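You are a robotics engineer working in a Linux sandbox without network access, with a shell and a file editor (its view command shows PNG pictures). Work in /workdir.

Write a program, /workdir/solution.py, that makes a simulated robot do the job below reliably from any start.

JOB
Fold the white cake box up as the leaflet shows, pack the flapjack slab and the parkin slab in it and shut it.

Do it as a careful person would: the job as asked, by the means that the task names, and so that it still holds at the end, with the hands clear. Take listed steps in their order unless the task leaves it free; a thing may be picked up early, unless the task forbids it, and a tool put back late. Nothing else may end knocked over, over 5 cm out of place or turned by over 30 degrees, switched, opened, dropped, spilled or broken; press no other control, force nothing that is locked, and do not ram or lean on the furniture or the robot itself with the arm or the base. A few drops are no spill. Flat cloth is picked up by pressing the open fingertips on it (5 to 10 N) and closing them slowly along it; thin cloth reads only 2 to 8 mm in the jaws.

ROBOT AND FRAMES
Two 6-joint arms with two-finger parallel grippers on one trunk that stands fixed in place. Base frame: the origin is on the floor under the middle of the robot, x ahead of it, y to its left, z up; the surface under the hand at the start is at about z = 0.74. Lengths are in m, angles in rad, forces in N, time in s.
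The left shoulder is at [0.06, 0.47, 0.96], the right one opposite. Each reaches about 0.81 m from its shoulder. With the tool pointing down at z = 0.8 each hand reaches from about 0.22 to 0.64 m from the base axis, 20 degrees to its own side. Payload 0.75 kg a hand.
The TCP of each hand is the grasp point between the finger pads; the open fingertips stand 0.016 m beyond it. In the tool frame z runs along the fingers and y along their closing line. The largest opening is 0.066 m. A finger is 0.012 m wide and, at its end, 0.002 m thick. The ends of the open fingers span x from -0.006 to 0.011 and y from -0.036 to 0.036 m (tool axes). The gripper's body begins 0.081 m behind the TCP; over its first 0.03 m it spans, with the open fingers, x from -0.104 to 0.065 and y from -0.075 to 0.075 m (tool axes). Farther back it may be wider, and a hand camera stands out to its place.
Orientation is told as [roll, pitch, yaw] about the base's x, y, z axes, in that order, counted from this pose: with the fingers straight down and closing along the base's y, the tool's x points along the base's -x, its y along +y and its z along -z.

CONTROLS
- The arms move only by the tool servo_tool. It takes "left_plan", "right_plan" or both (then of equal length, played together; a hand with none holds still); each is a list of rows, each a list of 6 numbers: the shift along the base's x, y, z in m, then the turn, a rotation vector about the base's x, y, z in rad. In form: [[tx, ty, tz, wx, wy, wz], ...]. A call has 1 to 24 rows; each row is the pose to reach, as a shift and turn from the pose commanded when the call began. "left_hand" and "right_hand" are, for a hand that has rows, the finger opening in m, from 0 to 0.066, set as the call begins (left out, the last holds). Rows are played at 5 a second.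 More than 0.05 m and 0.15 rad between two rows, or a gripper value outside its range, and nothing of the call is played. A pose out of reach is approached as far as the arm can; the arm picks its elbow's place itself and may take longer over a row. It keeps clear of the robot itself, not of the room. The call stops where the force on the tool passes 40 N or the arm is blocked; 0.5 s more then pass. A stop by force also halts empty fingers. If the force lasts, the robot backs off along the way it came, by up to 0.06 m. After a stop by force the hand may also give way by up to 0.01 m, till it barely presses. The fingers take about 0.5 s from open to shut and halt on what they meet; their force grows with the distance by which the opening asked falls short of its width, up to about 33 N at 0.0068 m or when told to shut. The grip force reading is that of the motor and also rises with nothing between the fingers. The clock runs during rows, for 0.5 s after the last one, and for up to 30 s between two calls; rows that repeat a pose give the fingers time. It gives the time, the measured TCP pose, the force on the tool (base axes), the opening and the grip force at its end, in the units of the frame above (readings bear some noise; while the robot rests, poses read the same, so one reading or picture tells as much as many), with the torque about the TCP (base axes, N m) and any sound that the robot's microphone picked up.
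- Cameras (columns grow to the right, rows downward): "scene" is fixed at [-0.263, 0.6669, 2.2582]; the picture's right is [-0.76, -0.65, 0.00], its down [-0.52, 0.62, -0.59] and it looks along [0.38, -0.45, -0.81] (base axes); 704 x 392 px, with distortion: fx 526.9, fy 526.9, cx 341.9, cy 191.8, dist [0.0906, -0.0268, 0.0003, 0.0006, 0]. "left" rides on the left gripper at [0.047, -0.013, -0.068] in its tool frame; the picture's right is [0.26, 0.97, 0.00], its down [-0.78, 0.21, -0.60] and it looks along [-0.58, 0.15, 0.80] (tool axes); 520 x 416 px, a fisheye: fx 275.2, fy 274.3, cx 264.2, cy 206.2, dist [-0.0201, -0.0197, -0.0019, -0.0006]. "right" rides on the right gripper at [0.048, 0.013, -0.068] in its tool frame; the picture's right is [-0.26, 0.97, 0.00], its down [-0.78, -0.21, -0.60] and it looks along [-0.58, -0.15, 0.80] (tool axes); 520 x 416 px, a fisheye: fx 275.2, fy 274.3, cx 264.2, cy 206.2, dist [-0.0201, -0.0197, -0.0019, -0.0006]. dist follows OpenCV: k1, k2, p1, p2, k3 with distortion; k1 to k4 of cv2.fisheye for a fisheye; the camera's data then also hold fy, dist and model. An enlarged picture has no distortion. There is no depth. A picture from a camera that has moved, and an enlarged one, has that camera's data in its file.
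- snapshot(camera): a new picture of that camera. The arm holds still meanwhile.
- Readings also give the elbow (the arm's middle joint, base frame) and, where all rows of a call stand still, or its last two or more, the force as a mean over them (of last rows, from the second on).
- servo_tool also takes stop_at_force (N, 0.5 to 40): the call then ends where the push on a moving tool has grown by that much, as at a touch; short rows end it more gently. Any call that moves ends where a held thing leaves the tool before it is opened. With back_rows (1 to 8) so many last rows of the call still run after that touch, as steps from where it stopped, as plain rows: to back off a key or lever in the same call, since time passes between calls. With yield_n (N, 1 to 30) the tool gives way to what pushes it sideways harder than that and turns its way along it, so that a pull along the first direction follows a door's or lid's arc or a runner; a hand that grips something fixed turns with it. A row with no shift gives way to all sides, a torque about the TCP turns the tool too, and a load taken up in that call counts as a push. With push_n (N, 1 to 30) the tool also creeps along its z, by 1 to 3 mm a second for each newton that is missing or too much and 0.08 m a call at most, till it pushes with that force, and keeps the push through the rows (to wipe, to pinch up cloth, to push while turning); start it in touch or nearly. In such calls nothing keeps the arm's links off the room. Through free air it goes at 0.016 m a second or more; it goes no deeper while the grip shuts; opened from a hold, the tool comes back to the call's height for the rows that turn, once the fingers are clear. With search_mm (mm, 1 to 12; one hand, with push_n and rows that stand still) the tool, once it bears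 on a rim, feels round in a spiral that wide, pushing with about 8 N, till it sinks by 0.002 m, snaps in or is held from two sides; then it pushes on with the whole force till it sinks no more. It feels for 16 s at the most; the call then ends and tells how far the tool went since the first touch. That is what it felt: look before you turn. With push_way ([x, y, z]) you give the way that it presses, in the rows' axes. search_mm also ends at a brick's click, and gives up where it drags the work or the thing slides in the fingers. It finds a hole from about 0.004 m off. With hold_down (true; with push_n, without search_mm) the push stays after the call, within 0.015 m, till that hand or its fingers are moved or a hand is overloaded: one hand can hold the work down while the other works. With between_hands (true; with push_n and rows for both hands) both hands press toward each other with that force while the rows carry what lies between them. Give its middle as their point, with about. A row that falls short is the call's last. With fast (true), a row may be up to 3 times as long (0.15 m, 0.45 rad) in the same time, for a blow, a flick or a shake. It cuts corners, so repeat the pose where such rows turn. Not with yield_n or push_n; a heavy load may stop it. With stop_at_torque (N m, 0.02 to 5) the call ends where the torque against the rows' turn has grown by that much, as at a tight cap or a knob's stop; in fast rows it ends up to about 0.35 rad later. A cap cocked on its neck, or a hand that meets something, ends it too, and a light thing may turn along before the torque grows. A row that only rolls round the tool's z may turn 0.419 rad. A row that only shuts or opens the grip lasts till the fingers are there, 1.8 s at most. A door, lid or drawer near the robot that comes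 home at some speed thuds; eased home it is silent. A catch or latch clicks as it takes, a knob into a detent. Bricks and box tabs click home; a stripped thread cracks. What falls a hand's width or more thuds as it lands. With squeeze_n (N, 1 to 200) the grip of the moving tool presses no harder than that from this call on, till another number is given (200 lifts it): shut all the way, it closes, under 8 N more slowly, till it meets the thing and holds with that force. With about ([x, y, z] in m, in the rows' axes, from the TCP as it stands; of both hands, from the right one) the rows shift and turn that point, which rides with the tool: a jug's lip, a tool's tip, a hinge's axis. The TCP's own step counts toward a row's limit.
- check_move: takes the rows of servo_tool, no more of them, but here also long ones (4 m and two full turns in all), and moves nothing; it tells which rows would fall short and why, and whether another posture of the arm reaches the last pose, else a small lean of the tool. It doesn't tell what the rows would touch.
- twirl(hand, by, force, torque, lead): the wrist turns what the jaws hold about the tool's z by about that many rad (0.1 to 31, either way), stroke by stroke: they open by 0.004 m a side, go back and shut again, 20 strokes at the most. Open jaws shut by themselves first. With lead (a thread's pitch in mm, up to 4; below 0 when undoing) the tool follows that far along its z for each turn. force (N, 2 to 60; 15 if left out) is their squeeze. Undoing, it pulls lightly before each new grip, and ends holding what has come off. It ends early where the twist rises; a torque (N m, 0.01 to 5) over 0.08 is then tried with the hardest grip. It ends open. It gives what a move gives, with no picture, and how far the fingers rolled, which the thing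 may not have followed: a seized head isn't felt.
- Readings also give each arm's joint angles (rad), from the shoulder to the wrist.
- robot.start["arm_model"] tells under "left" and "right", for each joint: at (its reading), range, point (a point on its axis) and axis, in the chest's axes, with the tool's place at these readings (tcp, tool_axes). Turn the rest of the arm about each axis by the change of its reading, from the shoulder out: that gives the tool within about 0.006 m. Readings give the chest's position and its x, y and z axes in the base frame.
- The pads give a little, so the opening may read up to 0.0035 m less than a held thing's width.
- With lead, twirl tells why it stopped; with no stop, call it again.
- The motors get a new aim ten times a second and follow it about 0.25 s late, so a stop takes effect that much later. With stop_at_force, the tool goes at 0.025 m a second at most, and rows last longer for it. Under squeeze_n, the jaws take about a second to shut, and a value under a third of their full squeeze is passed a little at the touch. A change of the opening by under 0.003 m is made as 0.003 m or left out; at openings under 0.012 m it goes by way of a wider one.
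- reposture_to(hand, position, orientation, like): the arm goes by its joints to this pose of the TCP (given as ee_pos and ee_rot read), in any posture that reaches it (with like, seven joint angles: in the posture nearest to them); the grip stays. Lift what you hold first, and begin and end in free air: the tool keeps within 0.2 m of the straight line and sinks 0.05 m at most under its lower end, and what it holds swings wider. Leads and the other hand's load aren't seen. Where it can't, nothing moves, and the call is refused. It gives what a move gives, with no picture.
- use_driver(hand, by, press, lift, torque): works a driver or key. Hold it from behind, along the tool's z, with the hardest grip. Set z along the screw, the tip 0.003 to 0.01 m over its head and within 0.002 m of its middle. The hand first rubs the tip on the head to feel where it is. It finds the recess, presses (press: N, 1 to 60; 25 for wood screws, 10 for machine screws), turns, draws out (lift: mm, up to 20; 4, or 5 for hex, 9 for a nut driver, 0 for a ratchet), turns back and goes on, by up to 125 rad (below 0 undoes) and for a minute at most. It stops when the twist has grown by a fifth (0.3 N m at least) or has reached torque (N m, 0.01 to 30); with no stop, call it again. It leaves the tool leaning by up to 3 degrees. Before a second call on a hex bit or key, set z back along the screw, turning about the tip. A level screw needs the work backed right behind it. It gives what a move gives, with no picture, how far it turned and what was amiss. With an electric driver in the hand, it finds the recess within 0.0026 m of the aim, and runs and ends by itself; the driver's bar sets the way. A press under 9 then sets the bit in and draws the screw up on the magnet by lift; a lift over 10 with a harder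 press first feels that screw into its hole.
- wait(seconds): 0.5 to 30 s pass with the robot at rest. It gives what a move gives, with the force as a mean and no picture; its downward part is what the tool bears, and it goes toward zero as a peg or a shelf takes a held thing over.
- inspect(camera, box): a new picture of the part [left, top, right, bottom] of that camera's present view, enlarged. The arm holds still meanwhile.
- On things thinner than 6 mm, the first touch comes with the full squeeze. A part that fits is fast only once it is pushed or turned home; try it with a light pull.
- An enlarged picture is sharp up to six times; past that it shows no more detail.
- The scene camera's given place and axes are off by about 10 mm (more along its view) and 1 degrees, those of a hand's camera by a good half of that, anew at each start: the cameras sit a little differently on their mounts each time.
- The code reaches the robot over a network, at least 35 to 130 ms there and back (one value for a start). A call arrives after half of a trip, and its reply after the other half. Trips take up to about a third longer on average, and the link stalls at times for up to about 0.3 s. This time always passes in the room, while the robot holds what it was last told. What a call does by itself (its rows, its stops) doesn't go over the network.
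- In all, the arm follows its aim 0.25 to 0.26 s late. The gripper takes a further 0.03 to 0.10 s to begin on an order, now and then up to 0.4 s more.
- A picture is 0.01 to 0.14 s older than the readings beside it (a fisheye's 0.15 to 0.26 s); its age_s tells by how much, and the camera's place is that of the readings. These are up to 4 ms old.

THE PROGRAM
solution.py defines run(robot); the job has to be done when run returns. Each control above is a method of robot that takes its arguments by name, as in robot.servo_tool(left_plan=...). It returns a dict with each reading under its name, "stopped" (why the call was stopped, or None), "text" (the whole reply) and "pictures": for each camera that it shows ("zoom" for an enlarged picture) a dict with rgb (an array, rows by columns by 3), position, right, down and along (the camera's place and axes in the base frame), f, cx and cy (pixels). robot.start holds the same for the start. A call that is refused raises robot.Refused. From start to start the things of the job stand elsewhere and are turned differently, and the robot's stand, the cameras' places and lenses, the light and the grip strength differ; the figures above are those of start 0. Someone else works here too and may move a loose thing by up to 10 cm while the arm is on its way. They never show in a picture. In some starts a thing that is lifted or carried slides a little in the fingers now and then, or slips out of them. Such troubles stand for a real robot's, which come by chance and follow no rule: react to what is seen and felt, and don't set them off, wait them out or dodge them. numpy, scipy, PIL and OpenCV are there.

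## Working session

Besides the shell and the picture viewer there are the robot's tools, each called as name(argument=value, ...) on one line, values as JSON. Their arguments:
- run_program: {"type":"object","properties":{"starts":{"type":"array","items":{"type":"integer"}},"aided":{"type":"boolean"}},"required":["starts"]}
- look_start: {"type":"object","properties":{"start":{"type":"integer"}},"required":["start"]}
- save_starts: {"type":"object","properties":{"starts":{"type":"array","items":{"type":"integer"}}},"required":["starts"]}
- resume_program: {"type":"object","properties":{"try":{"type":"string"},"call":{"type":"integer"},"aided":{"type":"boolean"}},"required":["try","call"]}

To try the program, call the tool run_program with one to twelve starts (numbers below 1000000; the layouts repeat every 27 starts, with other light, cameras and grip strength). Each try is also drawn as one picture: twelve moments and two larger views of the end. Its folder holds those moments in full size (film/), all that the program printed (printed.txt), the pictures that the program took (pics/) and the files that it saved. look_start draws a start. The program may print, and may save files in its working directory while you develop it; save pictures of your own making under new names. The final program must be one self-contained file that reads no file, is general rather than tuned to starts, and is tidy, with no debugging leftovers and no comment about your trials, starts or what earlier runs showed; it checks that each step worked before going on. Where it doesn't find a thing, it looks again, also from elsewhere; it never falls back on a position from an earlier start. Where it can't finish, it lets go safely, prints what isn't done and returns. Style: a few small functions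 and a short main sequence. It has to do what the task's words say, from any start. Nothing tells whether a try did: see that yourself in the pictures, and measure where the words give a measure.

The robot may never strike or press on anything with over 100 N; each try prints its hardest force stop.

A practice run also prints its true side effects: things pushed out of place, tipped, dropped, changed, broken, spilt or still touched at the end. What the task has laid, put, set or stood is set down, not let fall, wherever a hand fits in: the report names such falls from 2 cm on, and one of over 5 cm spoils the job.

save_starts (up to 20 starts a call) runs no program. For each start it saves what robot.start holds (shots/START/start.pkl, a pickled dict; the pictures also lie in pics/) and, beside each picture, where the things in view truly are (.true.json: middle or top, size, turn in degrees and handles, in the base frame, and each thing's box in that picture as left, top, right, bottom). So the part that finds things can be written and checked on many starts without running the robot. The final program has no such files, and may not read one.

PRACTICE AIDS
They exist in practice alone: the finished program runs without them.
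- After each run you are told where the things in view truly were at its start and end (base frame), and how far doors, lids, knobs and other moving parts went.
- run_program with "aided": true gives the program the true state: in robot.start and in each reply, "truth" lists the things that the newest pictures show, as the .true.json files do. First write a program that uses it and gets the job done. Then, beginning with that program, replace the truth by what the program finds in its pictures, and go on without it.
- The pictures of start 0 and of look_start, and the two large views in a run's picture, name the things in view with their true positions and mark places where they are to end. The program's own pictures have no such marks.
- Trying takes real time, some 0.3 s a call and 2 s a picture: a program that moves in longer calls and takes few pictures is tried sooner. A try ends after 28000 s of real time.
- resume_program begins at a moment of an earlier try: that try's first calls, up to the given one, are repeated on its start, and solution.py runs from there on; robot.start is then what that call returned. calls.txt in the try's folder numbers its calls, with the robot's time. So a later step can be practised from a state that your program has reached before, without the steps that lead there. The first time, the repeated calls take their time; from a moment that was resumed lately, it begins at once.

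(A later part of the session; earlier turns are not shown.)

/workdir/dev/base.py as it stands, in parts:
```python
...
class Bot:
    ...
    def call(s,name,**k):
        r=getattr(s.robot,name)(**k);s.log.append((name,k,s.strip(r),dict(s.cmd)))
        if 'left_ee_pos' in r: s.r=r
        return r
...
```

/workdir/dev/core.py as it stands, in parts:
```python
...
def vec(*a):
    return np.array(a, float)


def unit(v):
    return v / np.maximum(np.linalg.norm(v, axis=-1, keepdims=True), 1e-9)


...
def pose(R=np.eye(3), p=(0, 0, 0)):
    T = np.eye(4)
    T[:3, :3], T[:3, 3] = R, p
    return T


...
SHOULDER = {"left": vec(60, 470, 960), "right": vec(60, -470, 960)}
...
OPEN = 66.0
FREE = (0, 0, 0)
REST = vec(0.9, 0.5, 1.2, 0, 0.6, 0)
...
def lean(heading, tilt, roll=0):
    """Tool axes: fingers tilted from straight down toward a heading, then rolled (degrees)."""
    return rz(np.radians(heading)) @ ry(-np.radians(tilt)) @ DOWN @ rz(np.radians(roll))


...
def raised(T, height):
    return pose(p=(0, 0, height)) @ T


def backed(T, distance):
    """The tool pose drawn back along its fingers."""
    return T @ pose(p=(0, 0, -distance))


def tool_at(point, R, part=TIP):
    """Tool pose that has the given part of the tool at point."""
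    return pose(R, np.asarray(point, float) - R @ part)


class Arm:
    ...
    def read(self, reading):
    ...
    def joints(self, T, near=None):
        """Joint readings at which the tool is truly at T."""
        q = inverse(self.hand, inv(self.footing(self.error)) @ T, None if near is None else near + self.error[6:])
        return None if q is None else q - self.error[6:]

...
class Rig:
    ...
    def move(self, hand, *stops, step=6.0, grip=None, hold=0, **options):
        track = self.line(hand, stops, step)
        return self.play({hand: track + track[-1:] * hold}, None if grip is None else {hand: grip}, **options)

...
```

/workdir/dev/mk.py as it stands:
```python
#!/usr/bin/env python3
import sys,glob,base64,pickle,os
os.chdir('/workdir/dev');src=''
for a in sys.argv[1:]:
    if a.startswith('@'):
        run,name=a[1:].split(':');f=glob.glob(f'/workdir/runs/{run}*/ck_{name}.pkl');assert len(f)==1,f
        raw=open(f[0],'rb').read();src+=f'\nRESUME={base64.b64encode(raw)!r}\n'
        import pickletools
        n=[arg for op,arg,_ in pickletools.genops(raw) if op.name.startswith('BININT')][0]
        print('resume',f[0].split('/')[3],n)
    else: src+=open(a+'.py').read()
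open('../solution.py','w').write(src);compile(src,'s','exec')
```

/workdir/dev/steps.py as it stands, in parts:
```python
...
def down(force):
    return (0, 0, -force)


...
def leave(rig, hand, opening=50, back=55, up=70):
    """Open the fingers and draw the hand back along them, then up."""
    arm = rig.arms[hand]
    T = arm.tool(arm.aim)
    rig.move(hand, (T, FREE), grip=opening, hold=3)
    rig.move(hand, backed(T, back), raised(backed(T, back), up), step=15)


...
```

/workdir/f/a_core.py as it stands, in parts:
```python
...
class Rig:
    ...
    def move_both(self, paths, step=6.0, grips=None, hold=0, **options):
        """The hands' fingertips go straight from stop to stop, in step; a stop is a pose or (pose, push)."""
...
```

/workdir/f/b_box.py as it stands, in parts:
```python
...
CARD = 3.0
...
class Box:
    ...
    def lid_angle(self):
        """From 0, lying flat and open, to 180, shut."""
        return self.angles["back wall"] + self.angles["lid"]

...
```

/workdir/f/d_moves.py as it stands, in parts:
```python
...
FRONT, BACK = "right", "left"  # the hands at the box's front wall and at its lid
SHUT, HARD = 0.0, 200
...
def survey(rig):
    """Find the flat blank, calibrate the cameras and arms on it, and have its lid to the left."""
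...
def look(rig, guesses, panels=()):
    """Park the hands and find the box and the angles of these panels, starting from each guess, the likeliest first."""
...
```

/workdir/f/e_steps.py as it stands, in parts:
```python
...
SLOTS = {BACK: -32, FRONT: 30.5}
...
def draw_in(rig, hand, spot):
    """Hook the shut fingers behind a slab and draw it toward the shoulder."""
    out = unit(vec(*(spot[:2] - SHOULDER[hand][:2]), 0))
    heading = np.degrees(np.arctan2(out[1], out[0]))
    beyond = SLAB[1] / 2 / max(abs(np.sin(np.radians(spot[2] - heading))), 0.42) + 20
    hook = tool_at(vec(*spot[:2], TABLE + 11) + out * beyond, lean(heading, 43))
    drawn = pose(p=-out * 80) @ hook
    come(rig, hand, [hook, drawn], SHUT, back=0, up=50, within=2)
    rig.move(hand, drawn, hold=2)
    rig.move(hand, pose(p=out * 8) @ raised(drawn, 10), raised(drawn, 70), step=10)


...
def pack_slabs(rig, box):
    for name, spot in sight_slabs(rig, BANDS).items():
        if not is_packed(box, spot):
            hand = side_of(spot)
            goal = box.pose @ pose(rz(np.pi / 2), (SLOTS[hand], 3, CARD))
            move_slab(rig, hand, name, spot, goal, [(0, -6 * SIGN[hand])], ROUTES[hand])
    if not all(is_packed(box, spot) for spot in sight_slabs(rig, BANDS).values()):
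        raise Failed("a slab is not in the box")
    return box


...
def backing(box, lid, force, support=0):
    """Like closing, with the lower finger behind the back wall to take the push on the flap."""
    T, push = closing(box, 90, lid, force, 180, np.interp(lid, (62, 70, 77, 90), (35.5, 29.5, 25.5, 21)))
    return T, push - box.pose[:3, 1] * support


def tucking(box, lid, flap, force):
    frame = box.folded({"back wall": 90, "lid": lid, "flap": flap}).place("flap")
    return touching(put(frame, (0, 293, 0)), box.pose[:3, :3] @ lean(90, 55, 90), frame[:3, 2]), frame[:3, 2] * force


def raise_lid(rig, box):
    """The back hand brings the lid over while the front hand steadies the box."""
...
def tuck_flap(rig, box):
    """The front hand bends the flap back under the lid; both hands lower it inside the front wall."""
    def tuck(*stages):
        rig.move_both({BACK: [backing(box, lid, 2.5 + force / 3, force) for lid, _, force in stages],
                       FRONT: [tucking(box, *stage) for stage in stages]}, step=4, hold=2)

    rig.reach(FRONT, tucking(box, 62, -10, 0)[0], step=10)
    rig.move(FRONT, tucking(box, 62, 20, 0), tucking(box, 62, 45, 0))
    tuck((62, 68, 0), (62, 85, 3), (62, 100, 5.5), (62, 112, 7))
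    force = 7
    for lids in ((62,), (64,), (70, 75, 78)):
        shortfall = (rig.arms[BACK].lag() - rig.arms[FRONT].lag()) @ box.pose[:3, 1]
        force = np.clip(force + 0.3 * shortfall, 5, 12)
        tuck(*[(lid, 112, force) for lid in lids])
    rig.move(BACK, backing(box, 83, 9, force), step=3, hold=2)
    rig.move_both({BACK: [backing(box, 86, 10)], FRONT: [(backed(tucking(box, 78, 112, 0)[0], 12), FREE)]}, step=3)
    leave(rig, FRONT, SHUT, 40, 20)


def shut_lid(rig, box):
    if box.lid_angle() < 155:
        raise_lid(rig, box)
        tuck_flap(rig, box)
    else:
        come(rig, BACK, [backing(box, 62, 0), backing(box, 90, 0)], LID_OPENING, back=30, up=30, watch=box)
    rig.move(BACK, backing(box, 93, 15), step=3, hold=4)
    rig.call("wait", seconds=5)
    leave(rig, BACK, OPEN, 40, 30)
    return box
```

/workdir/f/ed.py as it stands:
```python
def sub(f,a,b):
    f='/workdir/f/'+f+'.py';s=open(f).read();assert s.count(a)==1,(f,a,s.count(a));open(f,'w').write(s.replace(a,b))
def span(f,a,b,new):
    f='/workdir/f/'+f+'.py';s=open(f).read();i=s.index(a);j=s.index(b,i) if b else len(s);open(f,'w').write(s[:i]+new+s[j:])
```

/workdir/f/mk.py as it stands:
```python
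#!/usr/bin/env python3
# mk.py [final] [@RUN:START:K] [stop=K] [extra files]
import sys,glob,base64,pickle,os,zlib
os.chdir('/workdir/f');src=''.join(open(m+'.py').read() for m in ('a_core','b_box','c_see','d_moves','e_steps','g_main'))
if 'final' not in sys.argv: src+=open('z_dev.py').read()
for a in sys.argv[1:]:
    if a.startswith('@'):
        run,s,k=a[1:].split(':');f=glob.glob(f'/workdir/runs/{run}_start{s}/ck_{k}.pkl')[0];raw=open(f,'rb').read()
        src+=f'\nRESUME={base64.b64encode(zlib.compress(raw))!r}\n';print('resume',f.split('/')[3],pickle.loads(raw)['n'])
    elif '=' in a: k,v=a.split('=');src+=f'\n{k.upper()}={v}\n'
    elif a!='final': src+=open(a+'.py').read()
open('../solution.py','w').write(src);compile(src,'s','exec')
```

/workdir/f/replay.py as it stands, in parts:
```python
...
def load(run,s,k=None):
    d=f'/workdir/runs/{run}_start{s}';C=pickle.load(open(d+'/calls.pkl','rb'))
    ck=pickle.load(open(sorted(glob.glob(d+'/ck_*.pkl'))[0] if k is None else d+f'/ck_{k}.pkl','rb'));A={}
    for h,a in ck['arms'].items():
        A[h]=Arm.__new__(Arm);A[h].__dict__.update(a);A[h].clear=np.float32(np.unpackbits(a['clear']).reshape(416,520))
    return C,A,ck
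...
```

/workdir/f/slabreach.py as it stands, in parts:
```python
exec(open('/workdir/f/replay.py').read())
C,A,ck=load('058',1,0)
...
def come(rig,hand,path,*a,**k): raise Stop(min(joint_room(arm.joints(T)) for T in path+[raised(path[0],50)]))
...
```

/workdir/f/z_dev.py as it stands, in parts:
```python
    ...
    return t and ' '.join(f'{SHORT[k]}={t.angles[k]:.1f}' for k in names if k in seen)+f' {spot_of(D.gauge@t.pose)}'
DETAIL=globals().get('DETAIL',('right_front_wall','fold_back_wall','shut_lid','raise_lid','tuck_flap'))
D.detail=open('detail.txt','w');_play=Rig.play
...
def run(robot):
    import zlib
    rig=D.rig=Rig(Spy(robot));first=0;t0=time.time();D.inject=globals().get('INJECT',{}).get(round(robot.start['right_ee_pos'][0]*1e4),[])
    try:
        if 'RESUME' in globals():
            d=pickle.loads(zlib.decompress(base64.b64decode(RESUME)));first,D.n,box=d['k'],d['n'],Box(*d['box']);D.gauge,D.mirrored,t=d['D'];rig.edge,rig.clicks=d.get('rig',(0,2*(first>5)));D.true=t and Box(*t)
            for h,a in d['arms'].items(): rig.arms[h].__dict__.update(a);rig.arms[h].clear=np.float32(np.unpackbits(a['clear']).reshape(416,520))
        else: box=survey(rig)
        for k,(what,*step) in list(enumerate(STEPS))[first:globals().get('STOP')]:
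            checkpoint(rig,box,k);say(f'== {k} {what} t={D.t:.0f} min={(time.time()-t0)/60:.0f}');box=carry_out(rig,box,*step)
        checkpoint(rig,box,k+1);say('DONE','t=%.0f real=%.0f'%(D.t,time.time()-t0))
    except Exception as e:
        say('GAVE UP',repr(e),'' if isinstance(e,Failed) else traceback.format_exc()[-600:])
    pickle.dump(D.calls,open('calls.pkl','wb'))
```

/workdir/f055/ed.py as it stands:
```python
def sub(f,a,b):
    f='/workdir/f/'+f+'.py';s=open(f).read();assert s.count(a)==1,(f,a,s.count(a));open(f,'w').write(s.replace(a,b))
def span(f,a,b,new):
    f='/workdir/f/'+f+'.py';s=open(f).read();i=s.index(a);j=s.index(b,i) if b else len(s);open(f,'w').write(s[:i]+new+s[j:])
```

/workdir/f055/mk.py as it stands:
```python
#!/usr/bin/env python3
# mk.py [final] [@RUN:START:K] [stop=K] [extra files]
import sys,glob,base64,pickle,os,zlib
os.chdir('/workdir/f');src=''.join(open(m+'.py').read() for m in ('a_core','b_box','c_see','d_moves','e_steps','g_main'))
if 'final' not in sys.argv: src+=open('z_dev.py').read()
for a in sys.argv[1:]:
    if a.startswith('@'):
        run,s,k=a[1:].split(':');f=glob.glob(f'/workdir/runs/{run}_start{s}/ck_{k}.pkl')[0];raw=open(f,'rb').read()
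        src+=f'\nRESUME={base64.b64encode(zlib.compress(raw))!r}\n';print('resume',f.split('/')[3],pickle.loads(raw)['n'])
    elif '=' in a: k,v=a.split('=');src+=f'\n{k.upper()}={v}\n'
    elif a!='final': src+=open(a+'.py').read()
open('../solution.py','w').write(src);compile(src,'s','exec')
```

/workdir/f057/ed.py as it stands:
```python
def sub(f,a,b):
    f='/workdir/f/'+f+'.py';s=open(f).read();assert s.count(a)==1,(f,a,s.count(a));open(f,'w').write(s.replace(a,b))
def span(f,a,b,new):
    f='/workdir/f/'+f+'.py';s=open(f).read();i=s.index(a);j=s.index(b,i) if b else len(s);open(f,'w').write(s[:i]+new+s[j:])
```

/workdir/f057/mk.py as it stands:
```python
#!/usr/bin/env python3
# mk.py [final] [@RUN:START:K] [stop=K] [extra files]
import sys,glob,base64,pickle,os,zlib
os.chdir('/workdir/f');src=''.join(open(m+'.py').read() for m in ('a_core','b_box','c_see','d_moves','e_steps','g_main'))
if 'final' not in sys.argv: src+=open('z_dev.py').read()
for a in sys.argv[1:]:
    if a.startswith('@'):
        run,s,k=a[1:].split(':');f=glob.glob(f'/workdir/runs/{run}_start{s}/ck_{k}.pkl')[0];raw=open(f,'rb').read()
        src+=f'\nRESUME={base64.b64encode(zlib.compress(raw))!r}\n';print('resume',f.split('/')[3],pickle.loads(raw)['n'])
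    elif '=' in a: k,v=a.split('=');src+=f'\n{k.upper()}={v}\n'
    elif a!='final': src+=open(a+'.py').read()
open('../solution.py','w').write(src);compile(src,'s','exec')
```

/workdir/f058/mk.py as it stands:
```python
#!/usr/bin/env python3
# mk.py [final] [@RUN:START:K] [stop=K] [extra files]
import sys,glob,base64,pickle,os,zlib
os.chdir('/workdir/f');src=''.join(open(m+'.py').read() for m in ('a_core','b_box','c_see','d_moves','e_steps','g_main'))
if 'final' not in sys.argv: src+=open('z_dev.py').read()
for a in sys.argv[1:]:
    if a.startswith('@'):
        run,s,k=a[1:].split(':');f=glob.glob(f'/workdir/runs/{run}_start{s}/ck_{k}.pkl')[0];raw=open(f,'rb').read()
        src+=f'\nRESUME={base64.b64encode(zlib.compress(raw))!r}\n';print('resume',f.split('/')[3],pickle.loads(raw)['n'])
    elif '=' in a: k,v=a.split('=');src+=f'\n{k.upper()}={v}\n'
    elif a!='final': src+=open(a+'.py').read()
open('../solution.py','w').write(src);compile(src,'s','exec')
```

```bash
cd /workdir/f; sed -n '78,104p' ../runs/059_start54/calls.txt | awk '{printf "%s:%s:%s ", $1,$2,substr($4,1,4)}'; echo
python3 - <<'E'
exec(open('ed.py').read())
sub('e_steps','''    out = unit(vec(*(spot[:2] - SHOULDER[hand][:2]), 0))
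    heading = np.degrees(np.arctan2(out[1], out[0]))
''','''    out = unit(vec(*(spot[:2] - SHOULDER[hand][:2]), 0))
    heading = np.degrees(np.arctan2(out[1], out[0]))
''')
exec(open('replay.py').read())
C,A,ck=load('058',1,0);arm=A['left'];arm.error=np.zeros(12)
for R in (610,630,650,670):
  for off in (0,15):
    out=vec(np.cos(.39),-np.sin(.39),0);p=vec(60,470,751)+out*(R+45);T=tool_at(p,lean(-22.3+off,43));q=None;o=[]
    for d in (0,20,40,60,80):
        q=arm.joints(pose(p=-out*d)@T,q if q is not None else REST);o.append(None if q is None else tuple(np.round(q[[1,3,4]],2).tolist()))
    print(R,off,o)
E
```

```text
78:175.5:serv 79:177.1:serv 80:177.2:snap 81:179.8:serv 82:181.2:serv 83:182.7:serv 84:184.1:serv 85:184.2:snap 86:185.9:serv 87:187.3:serv 88:190.0:serv 89:193.1:repo 90:197.6:serv 91:197.7:snap 92:202.2:serv 93:207.4:serv 94:207.5:snap 95:212.0:serv 96:215.8:repo 97:218.2:serv 98:219.7:serv 99:221.1:serv 100:222.5:serv 101:224.0:serv 102:224.1:snap 103:226.7:serv 104:228.1:serv 
610 0 [(0.92, -0.0, 0.16), (0.86, -0.01, 0.09), (0.81, -0.02, 0.03), (0.77, 0.03, -0.02), (0.73, 0.01, -0.08)]
610 15 [(0.94, -0.84, 0.31), (0.88, -1.02, 0.27), (0.83, -1.23, 0.24), (0.78, -1.46, 0.23), (0.74, -1.69, 0.24)]
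630 0 [(0.98, -0.0, 0.23), (0.92, -0.0, 0.16), (0.86, -0.01, 0.09), (0.81, -0.02, 0.03), (0.77, 0.03, -0.02)]
630 15 [(1.0, -0.69, 0.36), (0.94, -0.84, 0.31), (0.88, -1.02, 0.27), (0.83, -1.23, 0.24), (0.78, -1.46, 0.23)]
650 0 [(1.05, -0.0, 0.31), (0.98, -0.0, 0.23), (0.92, -0.0, 0.16), (0.86, -0.01, 0.09), (0.81, -0.02, 0.03)]
650 15 [(1.07, -0.57, 0.42), (1.0, -0.69, 0.36), (0.94, -0.84, 0.31), (0.88, -1.02, 0.27), (0.83, -1.23, 0.24)]
670 0 [(1.14, -0.0, 0.4), (1.05, -0.0, 0.31), (0.98, -0.0, 0.23), (0.92, -0.0, 0.16), (0.86, -0.01, 0.09)]
670 15 [(1.17, -0.47, 0.51), (1.07, -0.57, 0.42), (1.0, -0.69, 0.36), (0.94, -0.84, 0.31), (0.88, -1.02, 0.27)]
```

```bash
cd /workdir/f; sed -i 's/lean(heading, 43))/lean(heading + 15, 43))  # a little askew, or the wrist would come straight/' e_steps.py; ./mk.py stop=1 "detail=('draw_in',)" @060:54:0
```

```text
resume 060_start54 40
```

resume_program(try="059_start54", call=89, aided=true)

```text
start 54: the program ran to its end; ended at 332 s after 65 calls; force stops 0; side effects: none; picture: runs/061_start54/film.png
truly, at the start (base frame, m): white cake box middle [0.319, -0.126, 0.741], turned -31.0 degrees; flapjack slab middle [0.408, -0.459, 0.75], turned -51.0 degrees; white cake box inside top [0.32, -0.125, 0.743], turned -31.0 degrees; parkin slab middle [0.585, 0.229, 0.75], turned 87.0 degrees; white cake box left lid wing middle [0.339, 0.094, 0.741], turned to 0.0 degrees (shut 90.0, open 0.0); white cake box lid middle [0.42, 0.042, 0.741], turned to 0.0 degrees (shut 90.0, open 0.0); white cake box left back ear middle [0.28, 0.014, 0.741], turned to 0.0 degrees (shut 90.0, open 0.0); white cake box back wall middle [0.371, -0.04, 0.741], turned to -0.0 degrees (shut 90.0, open 0.0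); white cake box lid flap middle [0.466, 0.12, 0.741], turned to 0.0 degrees (shut 90.0, open 0.0); white cake box right lid wing middle [0.503, -0.004, 0.741], turned to 0.0 degrees (shut 90.0, open 0.0); white cake box left side middle [0.228, -0.072, 0.741], turned to -0.0 degrees (shut 90.0, open 0.0); white cake box right back ear middle [0.461, -0.095, 0.741], turned to 0.0 degrees (shut 90.0, open 0.0); white cake box right front ear middle [0.357, -0.268, 0.741], turned to -0.0 degrees (shut 90.0, open 0.0); white cake box wall top middle [0.253, -0.236, 0.741], turned to -0.0 degrees (shut 90.0, open 0.0); white cake box front wall middle [0.267, -0.213, 0.741], turned to -0.0 degrees (shut 90.0, open 0.0); white cake box inner wall middle [0.239, -0.26, 0.741], turned to 0.0 degrees (shut 90.0, open 0.0)
truly, at the end (base frame, m): white cake box middle [0.319, -0.126, 0.741], turned -31.0 degrees; flapjack slab middle [0.448, -0.453, 0.75], turned 0.0 degrees; white cake box inside top [0.32, -0.125, 0.743], turned -31.0 degrees; parkin slab middle [0.447, 0.455, 0.75], turned -180.0 degrees; white cake box right front ear middle [0.357, -0.268, 0.741], turned to -0.0 degrees (shut 90.0, open 0.0); white cake box inner wall middle [0.239, -0.26, 0.741], turned to 0.0 degrees (shut 90.0, open 0.0); white cake box wall top middle [0.253, -0.236, 0.741], turned to -0.0 degrees (shut 90.0, open 0.0); white cake box front wall middle [0.267, -0.213, 0.741], turned to -0.0 degrees (shut 90.0, open 0.0); white cake box right side middle [0.41, -0.181, 0.741], turned to -0.0 degrees (shut 90.0, open 0.0); white cake box left front ear middle [0.176, -0.16, 0.741], turned to -0.0 degrees (shut 90.0, open 0.0); white cake box left lid wing middle [0.339, 0.094,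 0.741], turned to 0.0 degrees (shut 90.0, open 0.0); white cake box lid flap middle [0.466, 0.12, 0.741], turned to 0.0 degrees (shut 90.0, open 0.0); white cake box right back ear middle [0.461, -0.095, 0.741], turned to 0.0 degrees (shut 90.0, open 0.0); white cake box left side middle [0.228, -0.072, 0.741], turned to -0.0 degrees (shut 90.0, open 0.0); box leaflet middle [0.66, -0.16, 0.873], turned -91.0 degrees; white cake box back wall middle [0.371, -0.04, 0.741], turned to -0.0 degrees (shut 90.0, open 0.0)
truly, parts that move: white cake box left lid wing turns from 90 (shut) to 0 (open) degrees: 0 at the start, 0 to 0 on the way, 0 at the end; white cake box lid turns from 90 (shut) to 0 (open) degrees: 0 at the start, 0 to 0 on the way, 0 at the end; white cake box left back ear turns from 90 (shut) to 0 (open) degrees: 0 at the start, 0 to 0 on the way, 0 at the end; white cake box back wall turns from 90 (shut) to 0 (open) degrees: -0 at the start, -0 to -0 on the way, -0 at the end; white cake box lid flap turns from 90 (shut) to 0 (open) degrees: 0 at the start, 0 to 0 on the way, 0 at the end; white cake box right lid wing turns from 90 (shut) to 0 (open) degrees: 0 at the start, 0 to 0 on the way, 0 at the end; white cake box left side turns from 90 (shut) to 0 (open) degrees: -0 at the start, -0 to -0 on the way, -0 at the end; white cake box right back ear turns from 90 (shut) to 0 (open) degrees: 0 at the start, 0 to 0 on the way, 0 at the end
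```

```bash
cd /workdir/f; cut -c1-160 ../runs/061_start54/log.txt ../runs/061_start54/detail.txt
python3 - <<'E'
import pickle,numpy as np,os
a=pickle.load(open('/workdir/runs/060_start41/ck_1.pkl','rb'));b=pickle.load(open('/workdir/runs/058_start17/ck_13.pkl','rb'))
a['k']=13;a['n']=582;a['box']=b['box'];a['rig']=(a['rig'][0],2);a['D']=(a['D'][0],a['D'][1],b['D'][2])
os.makedirs('/workdir/runs/900_start41',exist_ok=True);pickle.dump(a,open('/workdir/runs/900_start41/ck_13.pkl','wb'));print(a['box'])
exec(open('ed.py').read())
sub('z_dev',"""        else: box=survey(rig)""","""            if globals().get('RELOOK'): box=look(rig,[box])
        else: box=survey(rig)""")
E
./mk.py @900:41:13 relook=1
```

```text
40 == 0 clearing the table t=0 min=0
46  slabs [658. 220.  86.] [ 446. -452.  178.]
57  FAILED Failed('the parkin slab is out of reach') ['move_slab']
69  slabs [582. 252.  92.] [ 446. -452.  178.]
103  slabs [450. 452. 178.] [ 446. -452.  178.]
105  look [ 321. -128.  -31.] 0.93 err [-0.1 -0.2 -0.1]
105 DONE t=331 real=151
54 draw_in 1282 l[ 80. 463.  13.] F[6. 1. 3.] w0 [ 321. -128.  -31.]
56 draw_in 1283 l[ 71. 463.  65.] F[ 7.  1. -4.] w0 [ 321. -128.  -31.]
(array([ 3.43785601e+02, -1.36784709e+01,  8.63952541e-03]), {'base': np.float64(0.0), 'far side': np.float64(92.70438074779644), 'far front ear': 89.5, 'far back ear': np.float64(92.0), 'front wall': np.float64(88.86976166444195), 'wall top': np.float64(88.18671120773593), 'inner wall': np.float64(88.0), 'back wall': np.float64(37.42906785583516), 'lid': 0.0, 'far wing': np.float64(122.82559952004688), 'flap': np.float64(75.9889453096391), 'near side': np.float64(91.38994815178651), 'near front ear': 89.5, 'near back ear': np.float64(91.69482382763881), 'near wing': np.float64(97.27652625928891)})
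resume 900_start41 582
```

resume_program(try="059_start41", call=582, aided=true)

```text
start 41: the program ran to its end; ended at 1420 s after 181 calls; force stops 0; side effects: none; picture: runs/062_start41/film.png
truly, at the start (base frame, m): white cake box middle [0.431, 0.036, 0.741], turned 108.0 degrees; flapjack slab middle [0.528, -0.381, 0.75], turned 112.0 degrees; white cake box inside top [0.429, 0.035, 0.743], turned 108.0 degrees; parkin slab middle [0.44, 0.287, 0.75], turned -109.0 degrees; white cake box left back ear middle [0.369, -0.096, 0.741], turned to 0.0 degrees (shut 90.0, open 0.0); white cake box left lid wing middle [0.272, -0.118, 0.741], turned to 0.0 degrees (shut 90.0, open 0.0); white cake box left side middle [0.465, -0.064, 0.741], turned to -0.0 degrees (shut 90.0, open 0.0); white cake box right back ear middle [0.303, 0.104, 0.741], turned to 0.0 degrees (shut 90.0, open 0.0); white cake box right side middle [0.398, 0.136, 0.741], turned to 0.0 degrees (shut 90.0, open 0.0); white cake box back wall middle [0.335, 0.004, 0.741], turned to -0.0 degrees (shut 90.0, open 0.0); white cake box lid middle [0.245, -0.026, 0.741], turned to 0.0 degrees (shut 90.0, open 0.0); white cake box right lid wing middle [0.212, 0.063, 0.741], turned to 0.0 degrees (shut 90.0, open 0.0); white cake box right front ear middle [0.495, 0.168, 0.741], turned to -0.0 degrees (shut 90.0, open 0.0); white cake box left front ear middle [0.562, -0.032, 0.741], turned to -0.0 degrees (shut 90.0, open 0.0); white cake box lid flap middle [0.159, -0.055, 0.741], turned to 0.0 degrees (shut 90.0, open 0.0); white cake box front wall middle [0.527, 0.068, 0.741], turned to -0.0 degrees (shut 90.0, open 0.0)
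truly, at the end (base frame, m): white cake box middle [0.352, 0.057, 0.741], turned 178.0 degrees; flapjack slab middle [0.317, 0.056, 0.753], turned -92.0 degrees; white cake box inside top [0.352, 0.055, 0.743], turned 178.0 degrees; parkin slab middle [0.379, 0.046, 0.753], turned -92.0 degrees; white cake box wall top middle [0.354, 0.13, 0.79], turned to 89.9 degrees (shut 90.0, open 0.0); white cake box front wall middle [0.354, 0.133, 0.766], turned to 89.4 degrees (shut 90.0, open 0.0); white cake box lid flap middle [0.35, 0.004, 0.932], turned to 21.3 degrees (shut 90.0, open 0.0); white cake box lid middle [0.35, -0.029, 0.848], turned to 54.0 degrees (shut 90.0, open 0.0); white cake box right lid wing middle [0.275, -0.008, 0.846], turned to 94.7 degrees (shut 90.0, open 0.0); white cake box left lid wing middle [0.424, -0.013, 0.846], turned to 100.1 degrees (shut 90.0, open 0.0); white cake box right side middle [0.27, 0.059, 0.766], turned to 89.2 degrees (shut 90.0, open 0.0); white cake box left side middle [0.434, 0.054, 0.766], turned to 89.2 degrees (shut 90.0, open 0.0); white cake box back wall middle [0.349, -0.035, 0.761], turned to 52.6 degrees (shut 90.0, open 0.0); white cake box right back ear middle [0.295, -0.016, 0.766], turned to 89.0 degrees (shut 90.0, open 0.0); white cake box left back ear middle [0.405, -0.019, 0.766], turned to 88.8 degrees (shut 90.0, open 0.0)
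truly, parts that move: white cake box left back ear turns from 90 (shut) to 0 (open) degrees: 0 at the start, -19.4 to 161.9 on the way, 88.8 at the end; white cake box left lid wing turns from 90 (shut) to 0 (open) degrees: 0 at the start, 0 to 169.9 on the way, 100.1 at the end; white cake box left side turns from 90 (shut) to 0 (open) degrees: -0 at the start, -0 to 143.1 on the way, 89.2 at the end; white cake box right back ear turns from 90 (shut) to 0 (open) degrees: 0 at the start, -13.9 to 158.2 on the way, 89 at the end; white cake box right side turns from 90 (shut) to 0 (open) degrees: 0 at the start, 0 to 141.2 on the way, 89.2 at the end; white cake box back wall turns from 90 (shut) to 0 (open) degrees: -0 at the start, -0.2 to 91 on the way, 52.6 at the end; white cake box lid turns from 90 (shut) to 0 (open) degrees: 0 at the start, -0.2 to 89 on the way, 54 at the end; white cake box right lid wing turns from 90 (shut) to 0 (open) degrees: 0 at the start, 0 to 161.1 on the way, 94.7 at the end
```

```bash
cd /workdir/f; cut -c1-170 ../runs/062_start41/log.txt; head -42 ../runs/062_start41/detail.txt | cut -c1-190; echo; grep -v fold_back ../runs/058_start17/detail.txt | cut -c1-190
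```

```text
584  look [347. -12.   0.] 0.87 err [-1.3 -0.1  0.3] FFE=90/90 FBE=92/94 flap=76/72 NBE=92/92
584 == 13 shutting the lid t=0 min=0
641  look [350. -21.  -0.] 0.90 err [ 0.3 -2.8 -0.1] FBE=92/90 back=86/87 lid=86/85 flap=76/92
658  look [350. -29.  -0.] 0.62 err [-0.4 -1.7 -0.2] back=48/52 lid=58/53 flap=76/22
709  look [352. -46.   0.] 0.84 err [ 0.7 -7.6 -0.6] back=43/52 lid=62/54
763  look [354. -65.   1.] 0.80 err [  1.3 -10.1  -0.5] back=41/53 lid=65/54
763 GAVE UP Failed('the back wall does not stay folded') 
590 raise_lid 1399 r[ -6. -68.  50.] F[-2. -2. 10.] w0 [348. -12.   0.] FS=89 FFE=90 FBE=94 front=89 top=90 inner=89 back=39 flap=72 NS=89 NFE=90 NBE=92
599 raise_lid 1401 l[-2. 64. 59.] F[-3.  3.  4.] w60 [348. -12.   0.] back=91 lid=58 FW=100 NW=95
601 raise_lid 1402 l[-2. 53. 60.] F[-0.  3.  4.] w60 [348. -12.   0.] lid=60
603 raise_lid 1403 r[  -7. -114.  155.] F[-0.  1. -3.] w0 [348. -13.   0.]
605 tuck_flap 1412 r[ -6. -65. 138.] F[ 1.  1. -1.] w0 [348. -13.   0.]
611 tuck_flap 1413 r[ -8. -72. 112.] F[2. 1. 2.] w0 [348. -13.   0.]
613 tuck_flap 1414 l[-2. 54. 58.] F[-0.  5.  4.] w60 r[ -8. -52.  89.] F[-2. -7.  1.] w0 [349. -15.   0.] flap=121
615 tuck_flap 1419 l[-2. 54. 58.] F[-0.  5.  3.] w60 r[ -7. -51.  89.] F[-4. -6.  2.] w0 [349. -16.   0.]
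617 tuck_flap 1419 l[-3. 55. 58.] F[-3.  6.  4.] w60 r[ -8. -51.  86.] F[ 0. -1.  2.] w0 [349. -16.   0.] lid=63
619 tuck_flap 1419 l[-3. 52. 50.] F[-2.  6.  2.] w60 r[ -7. -57.  53.] F[-2. -3.  2.] w0 [349. -16.   0.] lid=77
621 tuck_flap 1420 l[-2. 51. 47.] F[-2.  8. 10.] w60 [349. -16.   0.] lid=81 flap=128
623 tuck_flap 1421 l[-3. 52. 44.] F[-3.  5. 11.] w60 r[ -8. -68.  57.] F[ 3.  3. -4.] w0 [349. -16.   0.] lid=86 flap=110
625 tuck_flap 1422 r[ -9. -68.  57.] F[ 3.  3. -4.] w0 [349. -16.   0.]
627 tuck_flap 1422 r[  -8. -101.  100.] F[ 3.  3. -4.] w0 [349. -16.  -0.]
629 shut_lid 1431 l[-2. 51. 44.] F[-4.  7. 22.] w60 [349. -16.   0.]
632 shut_lid 1433 l[-3. 53. 43.] F[-3.  6.  8.] w66 [349. -18.   0.] flap=114 NBE=94
634 shut_lid 1433 l[ -5.  70. 103.] F[-1.  0. -3.] w66 [349. -18.  -0.] FBE=90 back=87 flap=92 NBE=90
648 shut_lid 1431 l[-1. 52. 41.] F[-6. 10. 21.] w60 [350. -23.   0.] FBE=94 back=91 flap=2 NBE=94
651 shut_lid 1433 l[-1. 54. 40.] F[-3.  6.  7.] w66 [351. -27.   0.] FBE=101 flap=7 NBE=101
653 shut_lid 1433 l[ -4.  70. 101.] F[-0.  0. -4.] w66 [351. -28.   0.] FBE=89 back=73 lid=58 flap=22 NBE=89
664 raise_lid 1399 r[ -6. -70.  51.] F[-3. -3. 11.] w0 [351. -28.   0.] back=52 lid=53
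671 raise_lid 1401 l[-2. 66. 55.] F[-2.  5.  1.] w60 [351. -28.   0.] back=89 lid=63
673 raise_lid 1402 l[-3. 53. 58.] F[-1.  4.  4.] w60 [351. -28.   0.]
675 raise_lid 1403 r[  -7. -115.  154.] F[-1.  0. -4.] w0 [351. -28.  -0.]
677 tuck_flap 1412 r[ -5. -68. 135.] F[ 1.  0. -1.] w0 [351. -29.  -0.]
679 tuck_flap 1413 r[ -6. -73. 114.] F[-0.  1.  3.] w0 [351. -29.  -0.] flap=26
681 tuck_flap 1414 l[-4. 55. 57.] F[-2.  5.  2.] w60 r[ -8. -45.  93.] F[-3. -3.  2.] w0 [349. -35.   1.] lid=73
683 tuck_flap 1419 l[-4. 55. 57.] F[-2.  4.  2.] w60 r[ -8. -45.  93.] F[-3. -2.  3.] w0 [349. -35.   1.]
685 tuck_flap 1419 l[-5. 55. 56.] F[-3.  5.  1.] w60 r[ -7. -45.  91.] F[1. 1. 2.] w0 [349. -35.   1.]
687 tuck_flap 1419 l[-4. 53. 46.] F[-3.  4.  1.] w60 r[ -7. -50.  58.] F[-2. -1.  4.] w0 [349. -35.   1.] lid=88
689 tuck_flap 1420 l[-5. 53. 42.] F[-4.  6.  7.] w60 [349. -35.   1.]
691 tuck_flap 1421 l[-5. 53. 41.] F[-4.  6. 10.] w60 r[ -6. -65.  59.] F[ 2.  4. -4.] w0 [349. -35.   1.] flap=14
693 tuck_flap 1422 r[ -6. -65.  60.] F[ 3.  3. -3.] w0 [349. -35.   1.]
695 tuck_flap 1422 r[ -6. -98. 102.] F[ 3.  2. -4.] w0 [349. -35.   1.]
697 shut_lid 1431 l[-4. 54. 41.] F[-8. 10. 23.] w60 [349. -35.   1.] FBE=94 flap=1 NBE=94
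700 shut_lid 1433 l[-4. 56. 40.] F[-4.  5.  7.] w66 [352. -38.   1.] FBE=100 flap=5 NBE=100
702 shut_lid 1433 l[ -2.  75. 103.] F[-1. -0. -2.] w66 [352. -39.   1.] FBE=89 back=71 lid=58 flap=21 NBE=89
715 raise_lid 1399 r[ -7. -76.  51.] F[-3. -1. 10.] w0 [352. -39.   1.] back=52 lid=54
723 raise_lid 1401 l[-0. 59. 54.] F[-4.  5.  1.] w60 [352. -39.   1.] back=89 lid=68
725 raise_lid 1402 l[ 0. 53. 57.] F[0. 5. 5.] w61 [353. -41.   0.] lid=64
727 raise_lid 1403 r[  -6. -118.  155.] F[-0. -0. -4.] w0 [353. -44.   0.]
729 tuck_flap 1412 r[ -6. -71. 136.] F[-2. -2. -1.] w0 [353. -44.   0.]

315 right_front_wall 1148 r[  3. -57.  32.] F[-3. -8.  4.] w44 [375.   5.   0.] FS=84 FFE=90 FBE=-6 front=88 top=50 inner=70 NS=89 NFE=89 NBE=-7
632 raise_lid 1357 r[ -6. -67.  49.] F[-2. -1. 10.] w0 [344. -14.   0.] top=90 inner=89 back=37 flap=69 NW=97 base=0
640 raise_lid 1359 l[ 2. 65. 61.] F[-3.  4.  5.] w60 [344. -14.   0.] back=91 lid=53 FW=101
642 raise_lid 1360 l[ 2. 55. 62.] F[-1.  3.  3.] w60 [344. -14.   0.] lid=57
644 raise_lid 1361 r[  -5. -116.  152.] F[-0. -1. -4.] w0 [344. -15.   0.]
646 tuck_flap 1370 r[ -5. -68. 134.] F[-1. -1.  0.] w0 [344. -15.   0.]
652 tuck_flap 1371 r[ -4. -69. 114.] F[1. 1. 2.] w0 [344. -15.   0.]
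654 tuck_flap 1372 l[-0. 52. 61.] F[-2.  6.  5.] w60 r[ -3. -52.  92.] F[-4. -6.  3.] w0 [344. -15.   0.] lid=59 flap=113
656 tuck_flap 1377 l[-0. 52. 61.] F[-3.  7.  3.] w60 r[ -4. -52.  91.] F[-3. -6.  3.] w0 [344. -15.   0.]
658 tuck_flap 1377 l[-0. 51. 61.] F[-3.  6.  3.] w60 r[ -3. -52.  89.] F[ 0. -2.  2.] w0 [344. -15.   0.] flap=116
660 tuck_flap 1377 l[-0. 48. 53.] F[-3.  7.  4.] w60 r[ -6. -57.  55.] F[-3. -4.  1.] w0 [344. -15.   0.] lid=74
662 tuck_flap 1378 l[-0. 48. 49.] F[-3.  5.  9.] w61 [344. -15.   0.] lid=78 flap=121
664 tuck_flap 1379 l[-2. 52. 39.] F[-1.  0.  4.] w61 r[ -5. -68.  59.] F[ 3.  3. -5.] w0 [343. -14.   0.] back=87 lid=93 flap=87 NBE=90
666 tuck_flap 1380 r[ -5. -69.  59.] F[ 3.  3. -4.] w0 [343. -14.   0.]
668 tuck_flap 1380 r[  -4. -101.  101.] F[ 3.  2. -4.] w0 [343. -14.   0.]
670 shut_lid 1389 l[-1. 49. 37.] F[-4.  6. 16.] w61 [343. -14.   0.] back=91
673 shut_lid 1391 l[-1. 51. 37.] F[-1.  2.  0.] w66 [344. -16.   0.]
675 shut_lid 1391 l[ -2.  67. 104.] F[ 0. -0. -3.] w66 [344. -16.   0.] back=88
```

```bash
cd /workdir/f; for s in 1 13 15 17 19 21 23 26 45 47 5 52; do echo "$s: $(grep -E ' (137[789]|1389) ' ../runs/058_start$s/detail.txt | tail -4 | sed -E 's/^[0-9]+ [a-z_]+ 13//; s/ F\[[^]]*\]//g; s/ w[0-9]+//g; s/ \[[^]]*\]//; s/\. +/ /g; s/ [FN]BE=[0-9]+//g; s/ +/ /g' | tr '\n' '|')"; done; python3 - <<'E'
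import pickle
for n,name,who,kw,r in pickle.load(open('/workdir/runs/062_start41/calls.pkl','rb')):
    if name=='snapshot' and 632<n<650: print(n,who[-1:],[(t['name'][15:],t.get('now')) for t in r['truth'] if t['name'][15:] in('lid','lid flap','back wall')])
    elif 632<n<650: print(n,r.get('time'),who[-2:],end='; ')
E
```

```text
1: 77 l[ 0 50 51.] r[ -6 -61 54.] back=88 lid=78 flap=113|78 l[ 0 51 47.] lid=86|79 l[-1 51 38.] r[ -5 -72 58.] lid=95 flap=85|89 l[-0 49 38.] lid=92 flap=88|
13: 77 l[-3 49 51.] r[ -5 -60 57.] lid=76|78 l[-3 49 47.] lid=82 flap=116|79 l[-4 51 37.] r[ -6 -71 62.] back=88 lid=94 flap=86|89 l[-4 49 37.] back=90|
15: 77 l[ 1 50 52.] r[ -6 -57 56.] lid=74|78 l[ 1 49 49.] lid=78 flap=130|79 l[ 0 52 39.] r[ -6 -69 60.] back=88 lid=93 flap=87|89 l[ 1 51 37.] back=90|
17: 77 l[-0 48 53.] r[ -6 -57 55.] lid=74|78 l[-0 48 49.] lid=78 flap=121|79 l[-2 52 39.] r[ -5 -68 59.] back=87 lid=93 flap=87|89 l[-1 49 37.] back=91|
19: 77 l[-1 51 52.] r[ -5 -55 56.] lid=75|78 l[-1 50 49.] lid=79 flap=128|79 l[-2 53 38.] r[ -6 -68 61.] back=88 lid=94 flap=86|89 l[-1 51 38.] back=90 lid=92 flap=88|
21: 77 l[-1 49 55.] r[ 4 -60 56.] lid=71|78 l[-1 50 48.] lid=80|79 l[-3 52 39.] r[ 5 -72 60.] back=87 lid=93 flap=87|89 l[-3 52 37.]|
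23: 77 l[-2 49 52.] r[ -6 -57 54.] lid=75 flap=121|78 l[-2 48 48.] lid=79 flap=128|79 l[-3 52 37.] r[ -6 -67 60.] back=88 lid=95 flap=85|89 l[-3 49 38.] back=90 lid=92 flap=88|
26: 77 l[-1 49 55.] r[ 3 -54 56.] lid=72|78 l[-1 49 50.] lid=77 flap=122|79 l[-3 52 40.] r[ 6 -67 61.] back=87 lid=93 flap=87|89 l[-3 50 38.] back=90|
45: 77 l[ 0 49 51.] r[ -3 -59 54.] lid=75 flap=118|78 l[ 1 49 47.] lid=79 flap=124|79 l[-1 52 38.] r[ -3 -69 60.] back=88 lid=94 flap=86|89 l[-0 50 37.] back=90|
47: 77 l[ 2 50 52.] r[ 6 -60 60.] lid=75|78 l[ 2 49 49.] lid=78 flap=131|79 l[ 2 53 38.] r[ 3 -71 62.] back=88 lid=94 flap=86|89 l[ 2 50 37.] back=90|
5: 77 l[-3 48 51.] r[ -4 -58 56.] lid=73|78 l[-3 49 46.] back=88 lid=82 flap=114|79 l[-3 51 37.] r[ -5 -70 60.] lid=94 flap=86|89 l[-3 49 36.]|
52: 77 l[-2 49 52.] r[ -5 -57 56.] lid=76|78 l[-2 48 48.] lid=80 flap=130|79 l[-2 50 38.] r[ -5 -69 60.] back=88 lid=94 flap=86|89 l[-2 50 37.]|
633 ['picture'] [('back wall', 90.7), ('lid', 84.8), ('lid flap', 113.5)]
634 1215.8 ['shut_lid', 'leave']; 635 ['picture'] [('lid flap', 91.7), ('lid', 84.7), ('back wall', 86.8)]
636 1218.0 ['park', 'swing']; 637 1222.5 ['posture', 'rejoint']; 638 1224.7 ['park', 'swing']; 639 1226.7 ['posture', 'rejoint']; 640 ['picture'] [('lid flap', 91.7), ('back wall', 86.8), ('lid', 84.7)]
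641 ['picture'] [('lid flap', 91.7), ('back wall', 86.8), ('lid', 84.7)]
642 1236.2 ['posture', 'rejoint']; 643 1238.4 ['hover', 'swing']; 644 ['picture'] [('lid', 84.7), ('back wall', 86.8), ('lid flap', 91.7)]
645 1240.1 ['come', 'reach']; 646 1242.3 ['come', 'reach']; 647 1243.7 ['reach', 'settle']; 648 1246.7 ['shut_lid']; 649 ['picture'] [('back wall', 90.7), ('lid', 88.0), ('lid flap', 2.0)]
```

```bash
cd /workdir/f; python3 - <<'E'
exec(open('ed.py').read())
sub('e_steps','''    rig.move_both({BACK: [backing(box, 86, 10)], FRONT: [(backed(tucking(box, 78, 112, 0)[0], 12), FREE)]}, step=3)
''','''    # The lid is eased while the flap springs out against the wall, or the flap's edge would come down on the slabs.
    rig.move_both({BACK: [backing(box, 83, EASE)], FRONT: [(backed(tucking(box, 78, 112, 0)[0], 12), FREE)]}, step=3, hold=2)
''')
span('e_steps','def shut_lid(',None,'''def press_lid(rig, box):
    """Press home from above a lid whose flap is already inside the front wall."""
    T = box.pose @ tool_at((0, -45, 49), lean(90, 0))
    come(rig, FRONT, [raised(T, 45)], SHUT, back=0, up=50, watch=box)
    rig.move(FRONT, T, (T, down(8)), step=4, hold=4)
    rig.call("wait", seconds=5)
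    rig.move(FRONT, (T, FREE), raised(T, 50), step=10)
    return box


def shut_lid(rig, box):
    if box.lid_angle() > 155:
        return press_lid(rig, box)
    raise_lid(rig, box)
    tuck_flap(rig, box)
    rig.move(BACK, backing(box, 93, 15), step=3, hold=4)
    rig.call("wait", seconds=5)
    leave(rig, BACK, OPEN, 40, 30)
    return box
''')
sub('e_steps','(SLOTS[hand], 3, CARD)','(SLOTS[hand], 6, CARD)')
sub('z_dev',"'raise_lid','tuck_flap'))","'raise_lid','tuck_flap','press_lid','draw_in'))")
E
./mk.py @900:41:13 relook=1 ease=13
```

```text
resume 900_start41 582
```

resume_program(try="059_start41", call=582, aided=true)

```text
start 41: the program ran to its end; ended at 1229 s after 59 calls; force stops 0; side effects: none; picture: runs/063_start41/film.png
truly, at the start (base frame, m): white cake box middle [0.431, 0.036, 0.741], turned 108.0 degrees; flapjack slab middle [0.528, -0.381, 0.75], turned 112.0 degrees; white cake box inside top [0.429, 0.035, 0.743], turned 108.0 degrees; parkin slab middle [0.44, 0.287, 0.75], turned -109.0 degrees; white cake box left back ear middle [0.369, -0.096, 0.741], turned to 0.0 degrees (shut 90.0, open 0.0); white cake box left lid wing middle [0.272, -0.118, 0.741], turned to 0.0 degrees (shut 90.0, open 0.0); white cake box left side middle [0.465, -0.064, 0.741], turned to -0.0 degrees (shut 90.0, open 0.0); white cake box right back ear middle [0.303, 0.104, 0.741], turned to 0.0 degrees (shut 90.0, open 0.0); white cake box right side middle [0.398, 0.136, 0.741], turned to 0.0 degrees (shut 90.0, open 0.0); white cake box back wall middle [0.335, 0.004, 0.741], turned to -0.0 degrees (shut 90.0, open 0.0); white cake box lid middle [0.245, -0.026, 0.741], turned to 0.0 degrees (shut 90.0, open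 0.0); white cake box right lid wing middle [0.212, 0.063, 0.741], turned to 0.0 degrees (shut 90.0, open 0.0); white cake box right front ear middle [0.495, 0.168, 0.741], turned to -0.0 degrees (shut 90.0, open 0.0); white cake box left front ear middle [0.562, -0.032, 0.741], turned to -0.0 degrees (shut 90.0, open 0.0); white cake box lid flap middle [0.159, -0.055, 0.741], turned to 0.0 degrees (shut 90.0, open 0.0); white cake box front wall middle [0.527, 0.068, 0.741], turned to -0.0 degrees (shut 90.0, open 0.0)
truly, at the end (base frame, m): white cake box wall top middle [0.348, 0.092, 0.79], turned to 89.8 degrees (shut 90.0, open 0.0); white cake box front wall middle [0.348, 0.095, 0.766], turned to 89.4 degrees (shut 90.0, open 0.0); white cake box lid flap middle [0.348, 0.084, 0.77], turned to 87.3 degrees (shut 90.0, open 0.0); white cake box back wall middle [0.347, -0.059, 0.766], turned to 87.6 degrees (shut 90.0, open 0.0); white cake box lid middle [0.348, 0.011, 0.79], turned to 92.4 degrees (shut 90.0, open 0.0); white cake box right lid wing middle [0.272, 0.015, 0.771], turned to 94.8 degrees (shut 90.0, open 0.0); white cake box right side middle [0.266, 0.019, 0.766], turned to 89.7 degrees (shut 90.0, open 0.0); white cake box left side middle [0.429, 0.018, 0.766], turned to 89.7 degrees (shut 90.0, open 0.0)
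truly, parts that move: white cake box left back ear turns from 90 (shut) to 0 (open) degrees: 0 at the start, 0 to 94.3 on the way, 91.7 at the end; white cake box left lid wing turns from 90 (shut) to 0 (open) degrees: 0 at the start, 0 to 100.4 on the way, 100.1 at the end; white cake box left side turns from 90 (shut) to 0 (open) degrees: -0 at the start, -0 to 89.7 on the way, 89.7 at the end; white cake box right back ear turns from 90 (shut) to 0 (open) degrees: 0 at the start, 0 to 94.2 on the way, 91.5 at the end; white cake box right side turns from 90 (shut) to 0 (open) degrees: 0 at the start, 0 to 89.7 on the way, 89.7 at the end; white cake box back wall turns from 90 (shut) to 0 (open) degrees: -0 at the start, -0 to 90.7 on the way, 87.6 at the end; white cake box lid turns from 90 (shut) to 0 (open) degrees: 0 at the start, -0.2 to 93.6 on the way, 92.4 at the end; white cake box right lid wing turns from 90 (shut) to 0 (open) degrees: 0 at the start, 0 to 94.8 on the way, 94.8 at the end
```

```bash
cd /workdir/f; cut -c1-170 ../runs/063_start41/log.txt; tail -n +9 ../runs/063_start41/detail.txt | cut -c1-170|head -24; ./mk.py @900:41:13 relook=1 ease=5
```

```text
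584  look [347. -13.   0.] 0.86 err [-1.5 -0.5  0.4] FBE=92/94 flap=76/72 NBE=92/92
584 == 13 shutting the lid t=0 min=0
641  look [349. -20.   0.] 0.96 err [ 0.4 -2.3 -0.4] back=90/88 lid=90/92 flap=76/87
641 DONE t=1228 real=140
617 tuck_flap 1419 l[-3. 54. 60.] F[-3.  7.  4.] w60 r[  2. -52.  86.] F[-4. -5.  2.] w0 [349. -15.   0.] lid=61
619 tuck_flap 1419 l[-3. 51. 52.] F[-2.  6.  4.] w60 r[ -3. -58.  56.] F[ 2. -2.  0.] w0 [349. -15.   0.] lid=74
621 tuck_flap 1420 l[-3. 50. 49.] F[-2.  7. 11.] w60 [349. -15.   0.] lid=79 flap=123
623 tuck_flap 1422 l[-4. 53. 39.] F[ 2. -2.  4.] w60 r[ -7. -68.  57.] F[ 3.  2. -4.] w0 [349. -15.   0.] FBE=91 back=88 lid=93 flap=87 NBE=91
625 tuck_flap 1423 r[ -7. -68.  58.] F[ 3.  4. -4.] w0 [349. -15.   0.]
627 tuck_flap 1423 r[  -8. -102.  100.] F[ 2.  2. -3.] w0 [349. -15.   0.]
629 shut_lid 1441 l[-4. 52. 38.] F[-2.  4. 15.] w60 [348. -15.   0.] FFE=90 back=90
632 shut_lid 1443 l[-4. 54. 37.] F[-2.  4.  0.] w66 [349. -17.   0.]
634 shut_lid 1443 l[ -4.  69. 105.] F[ 1.  1. -3.] w66 [349. -17.   0.] back=88
resume 900_start41 582
```

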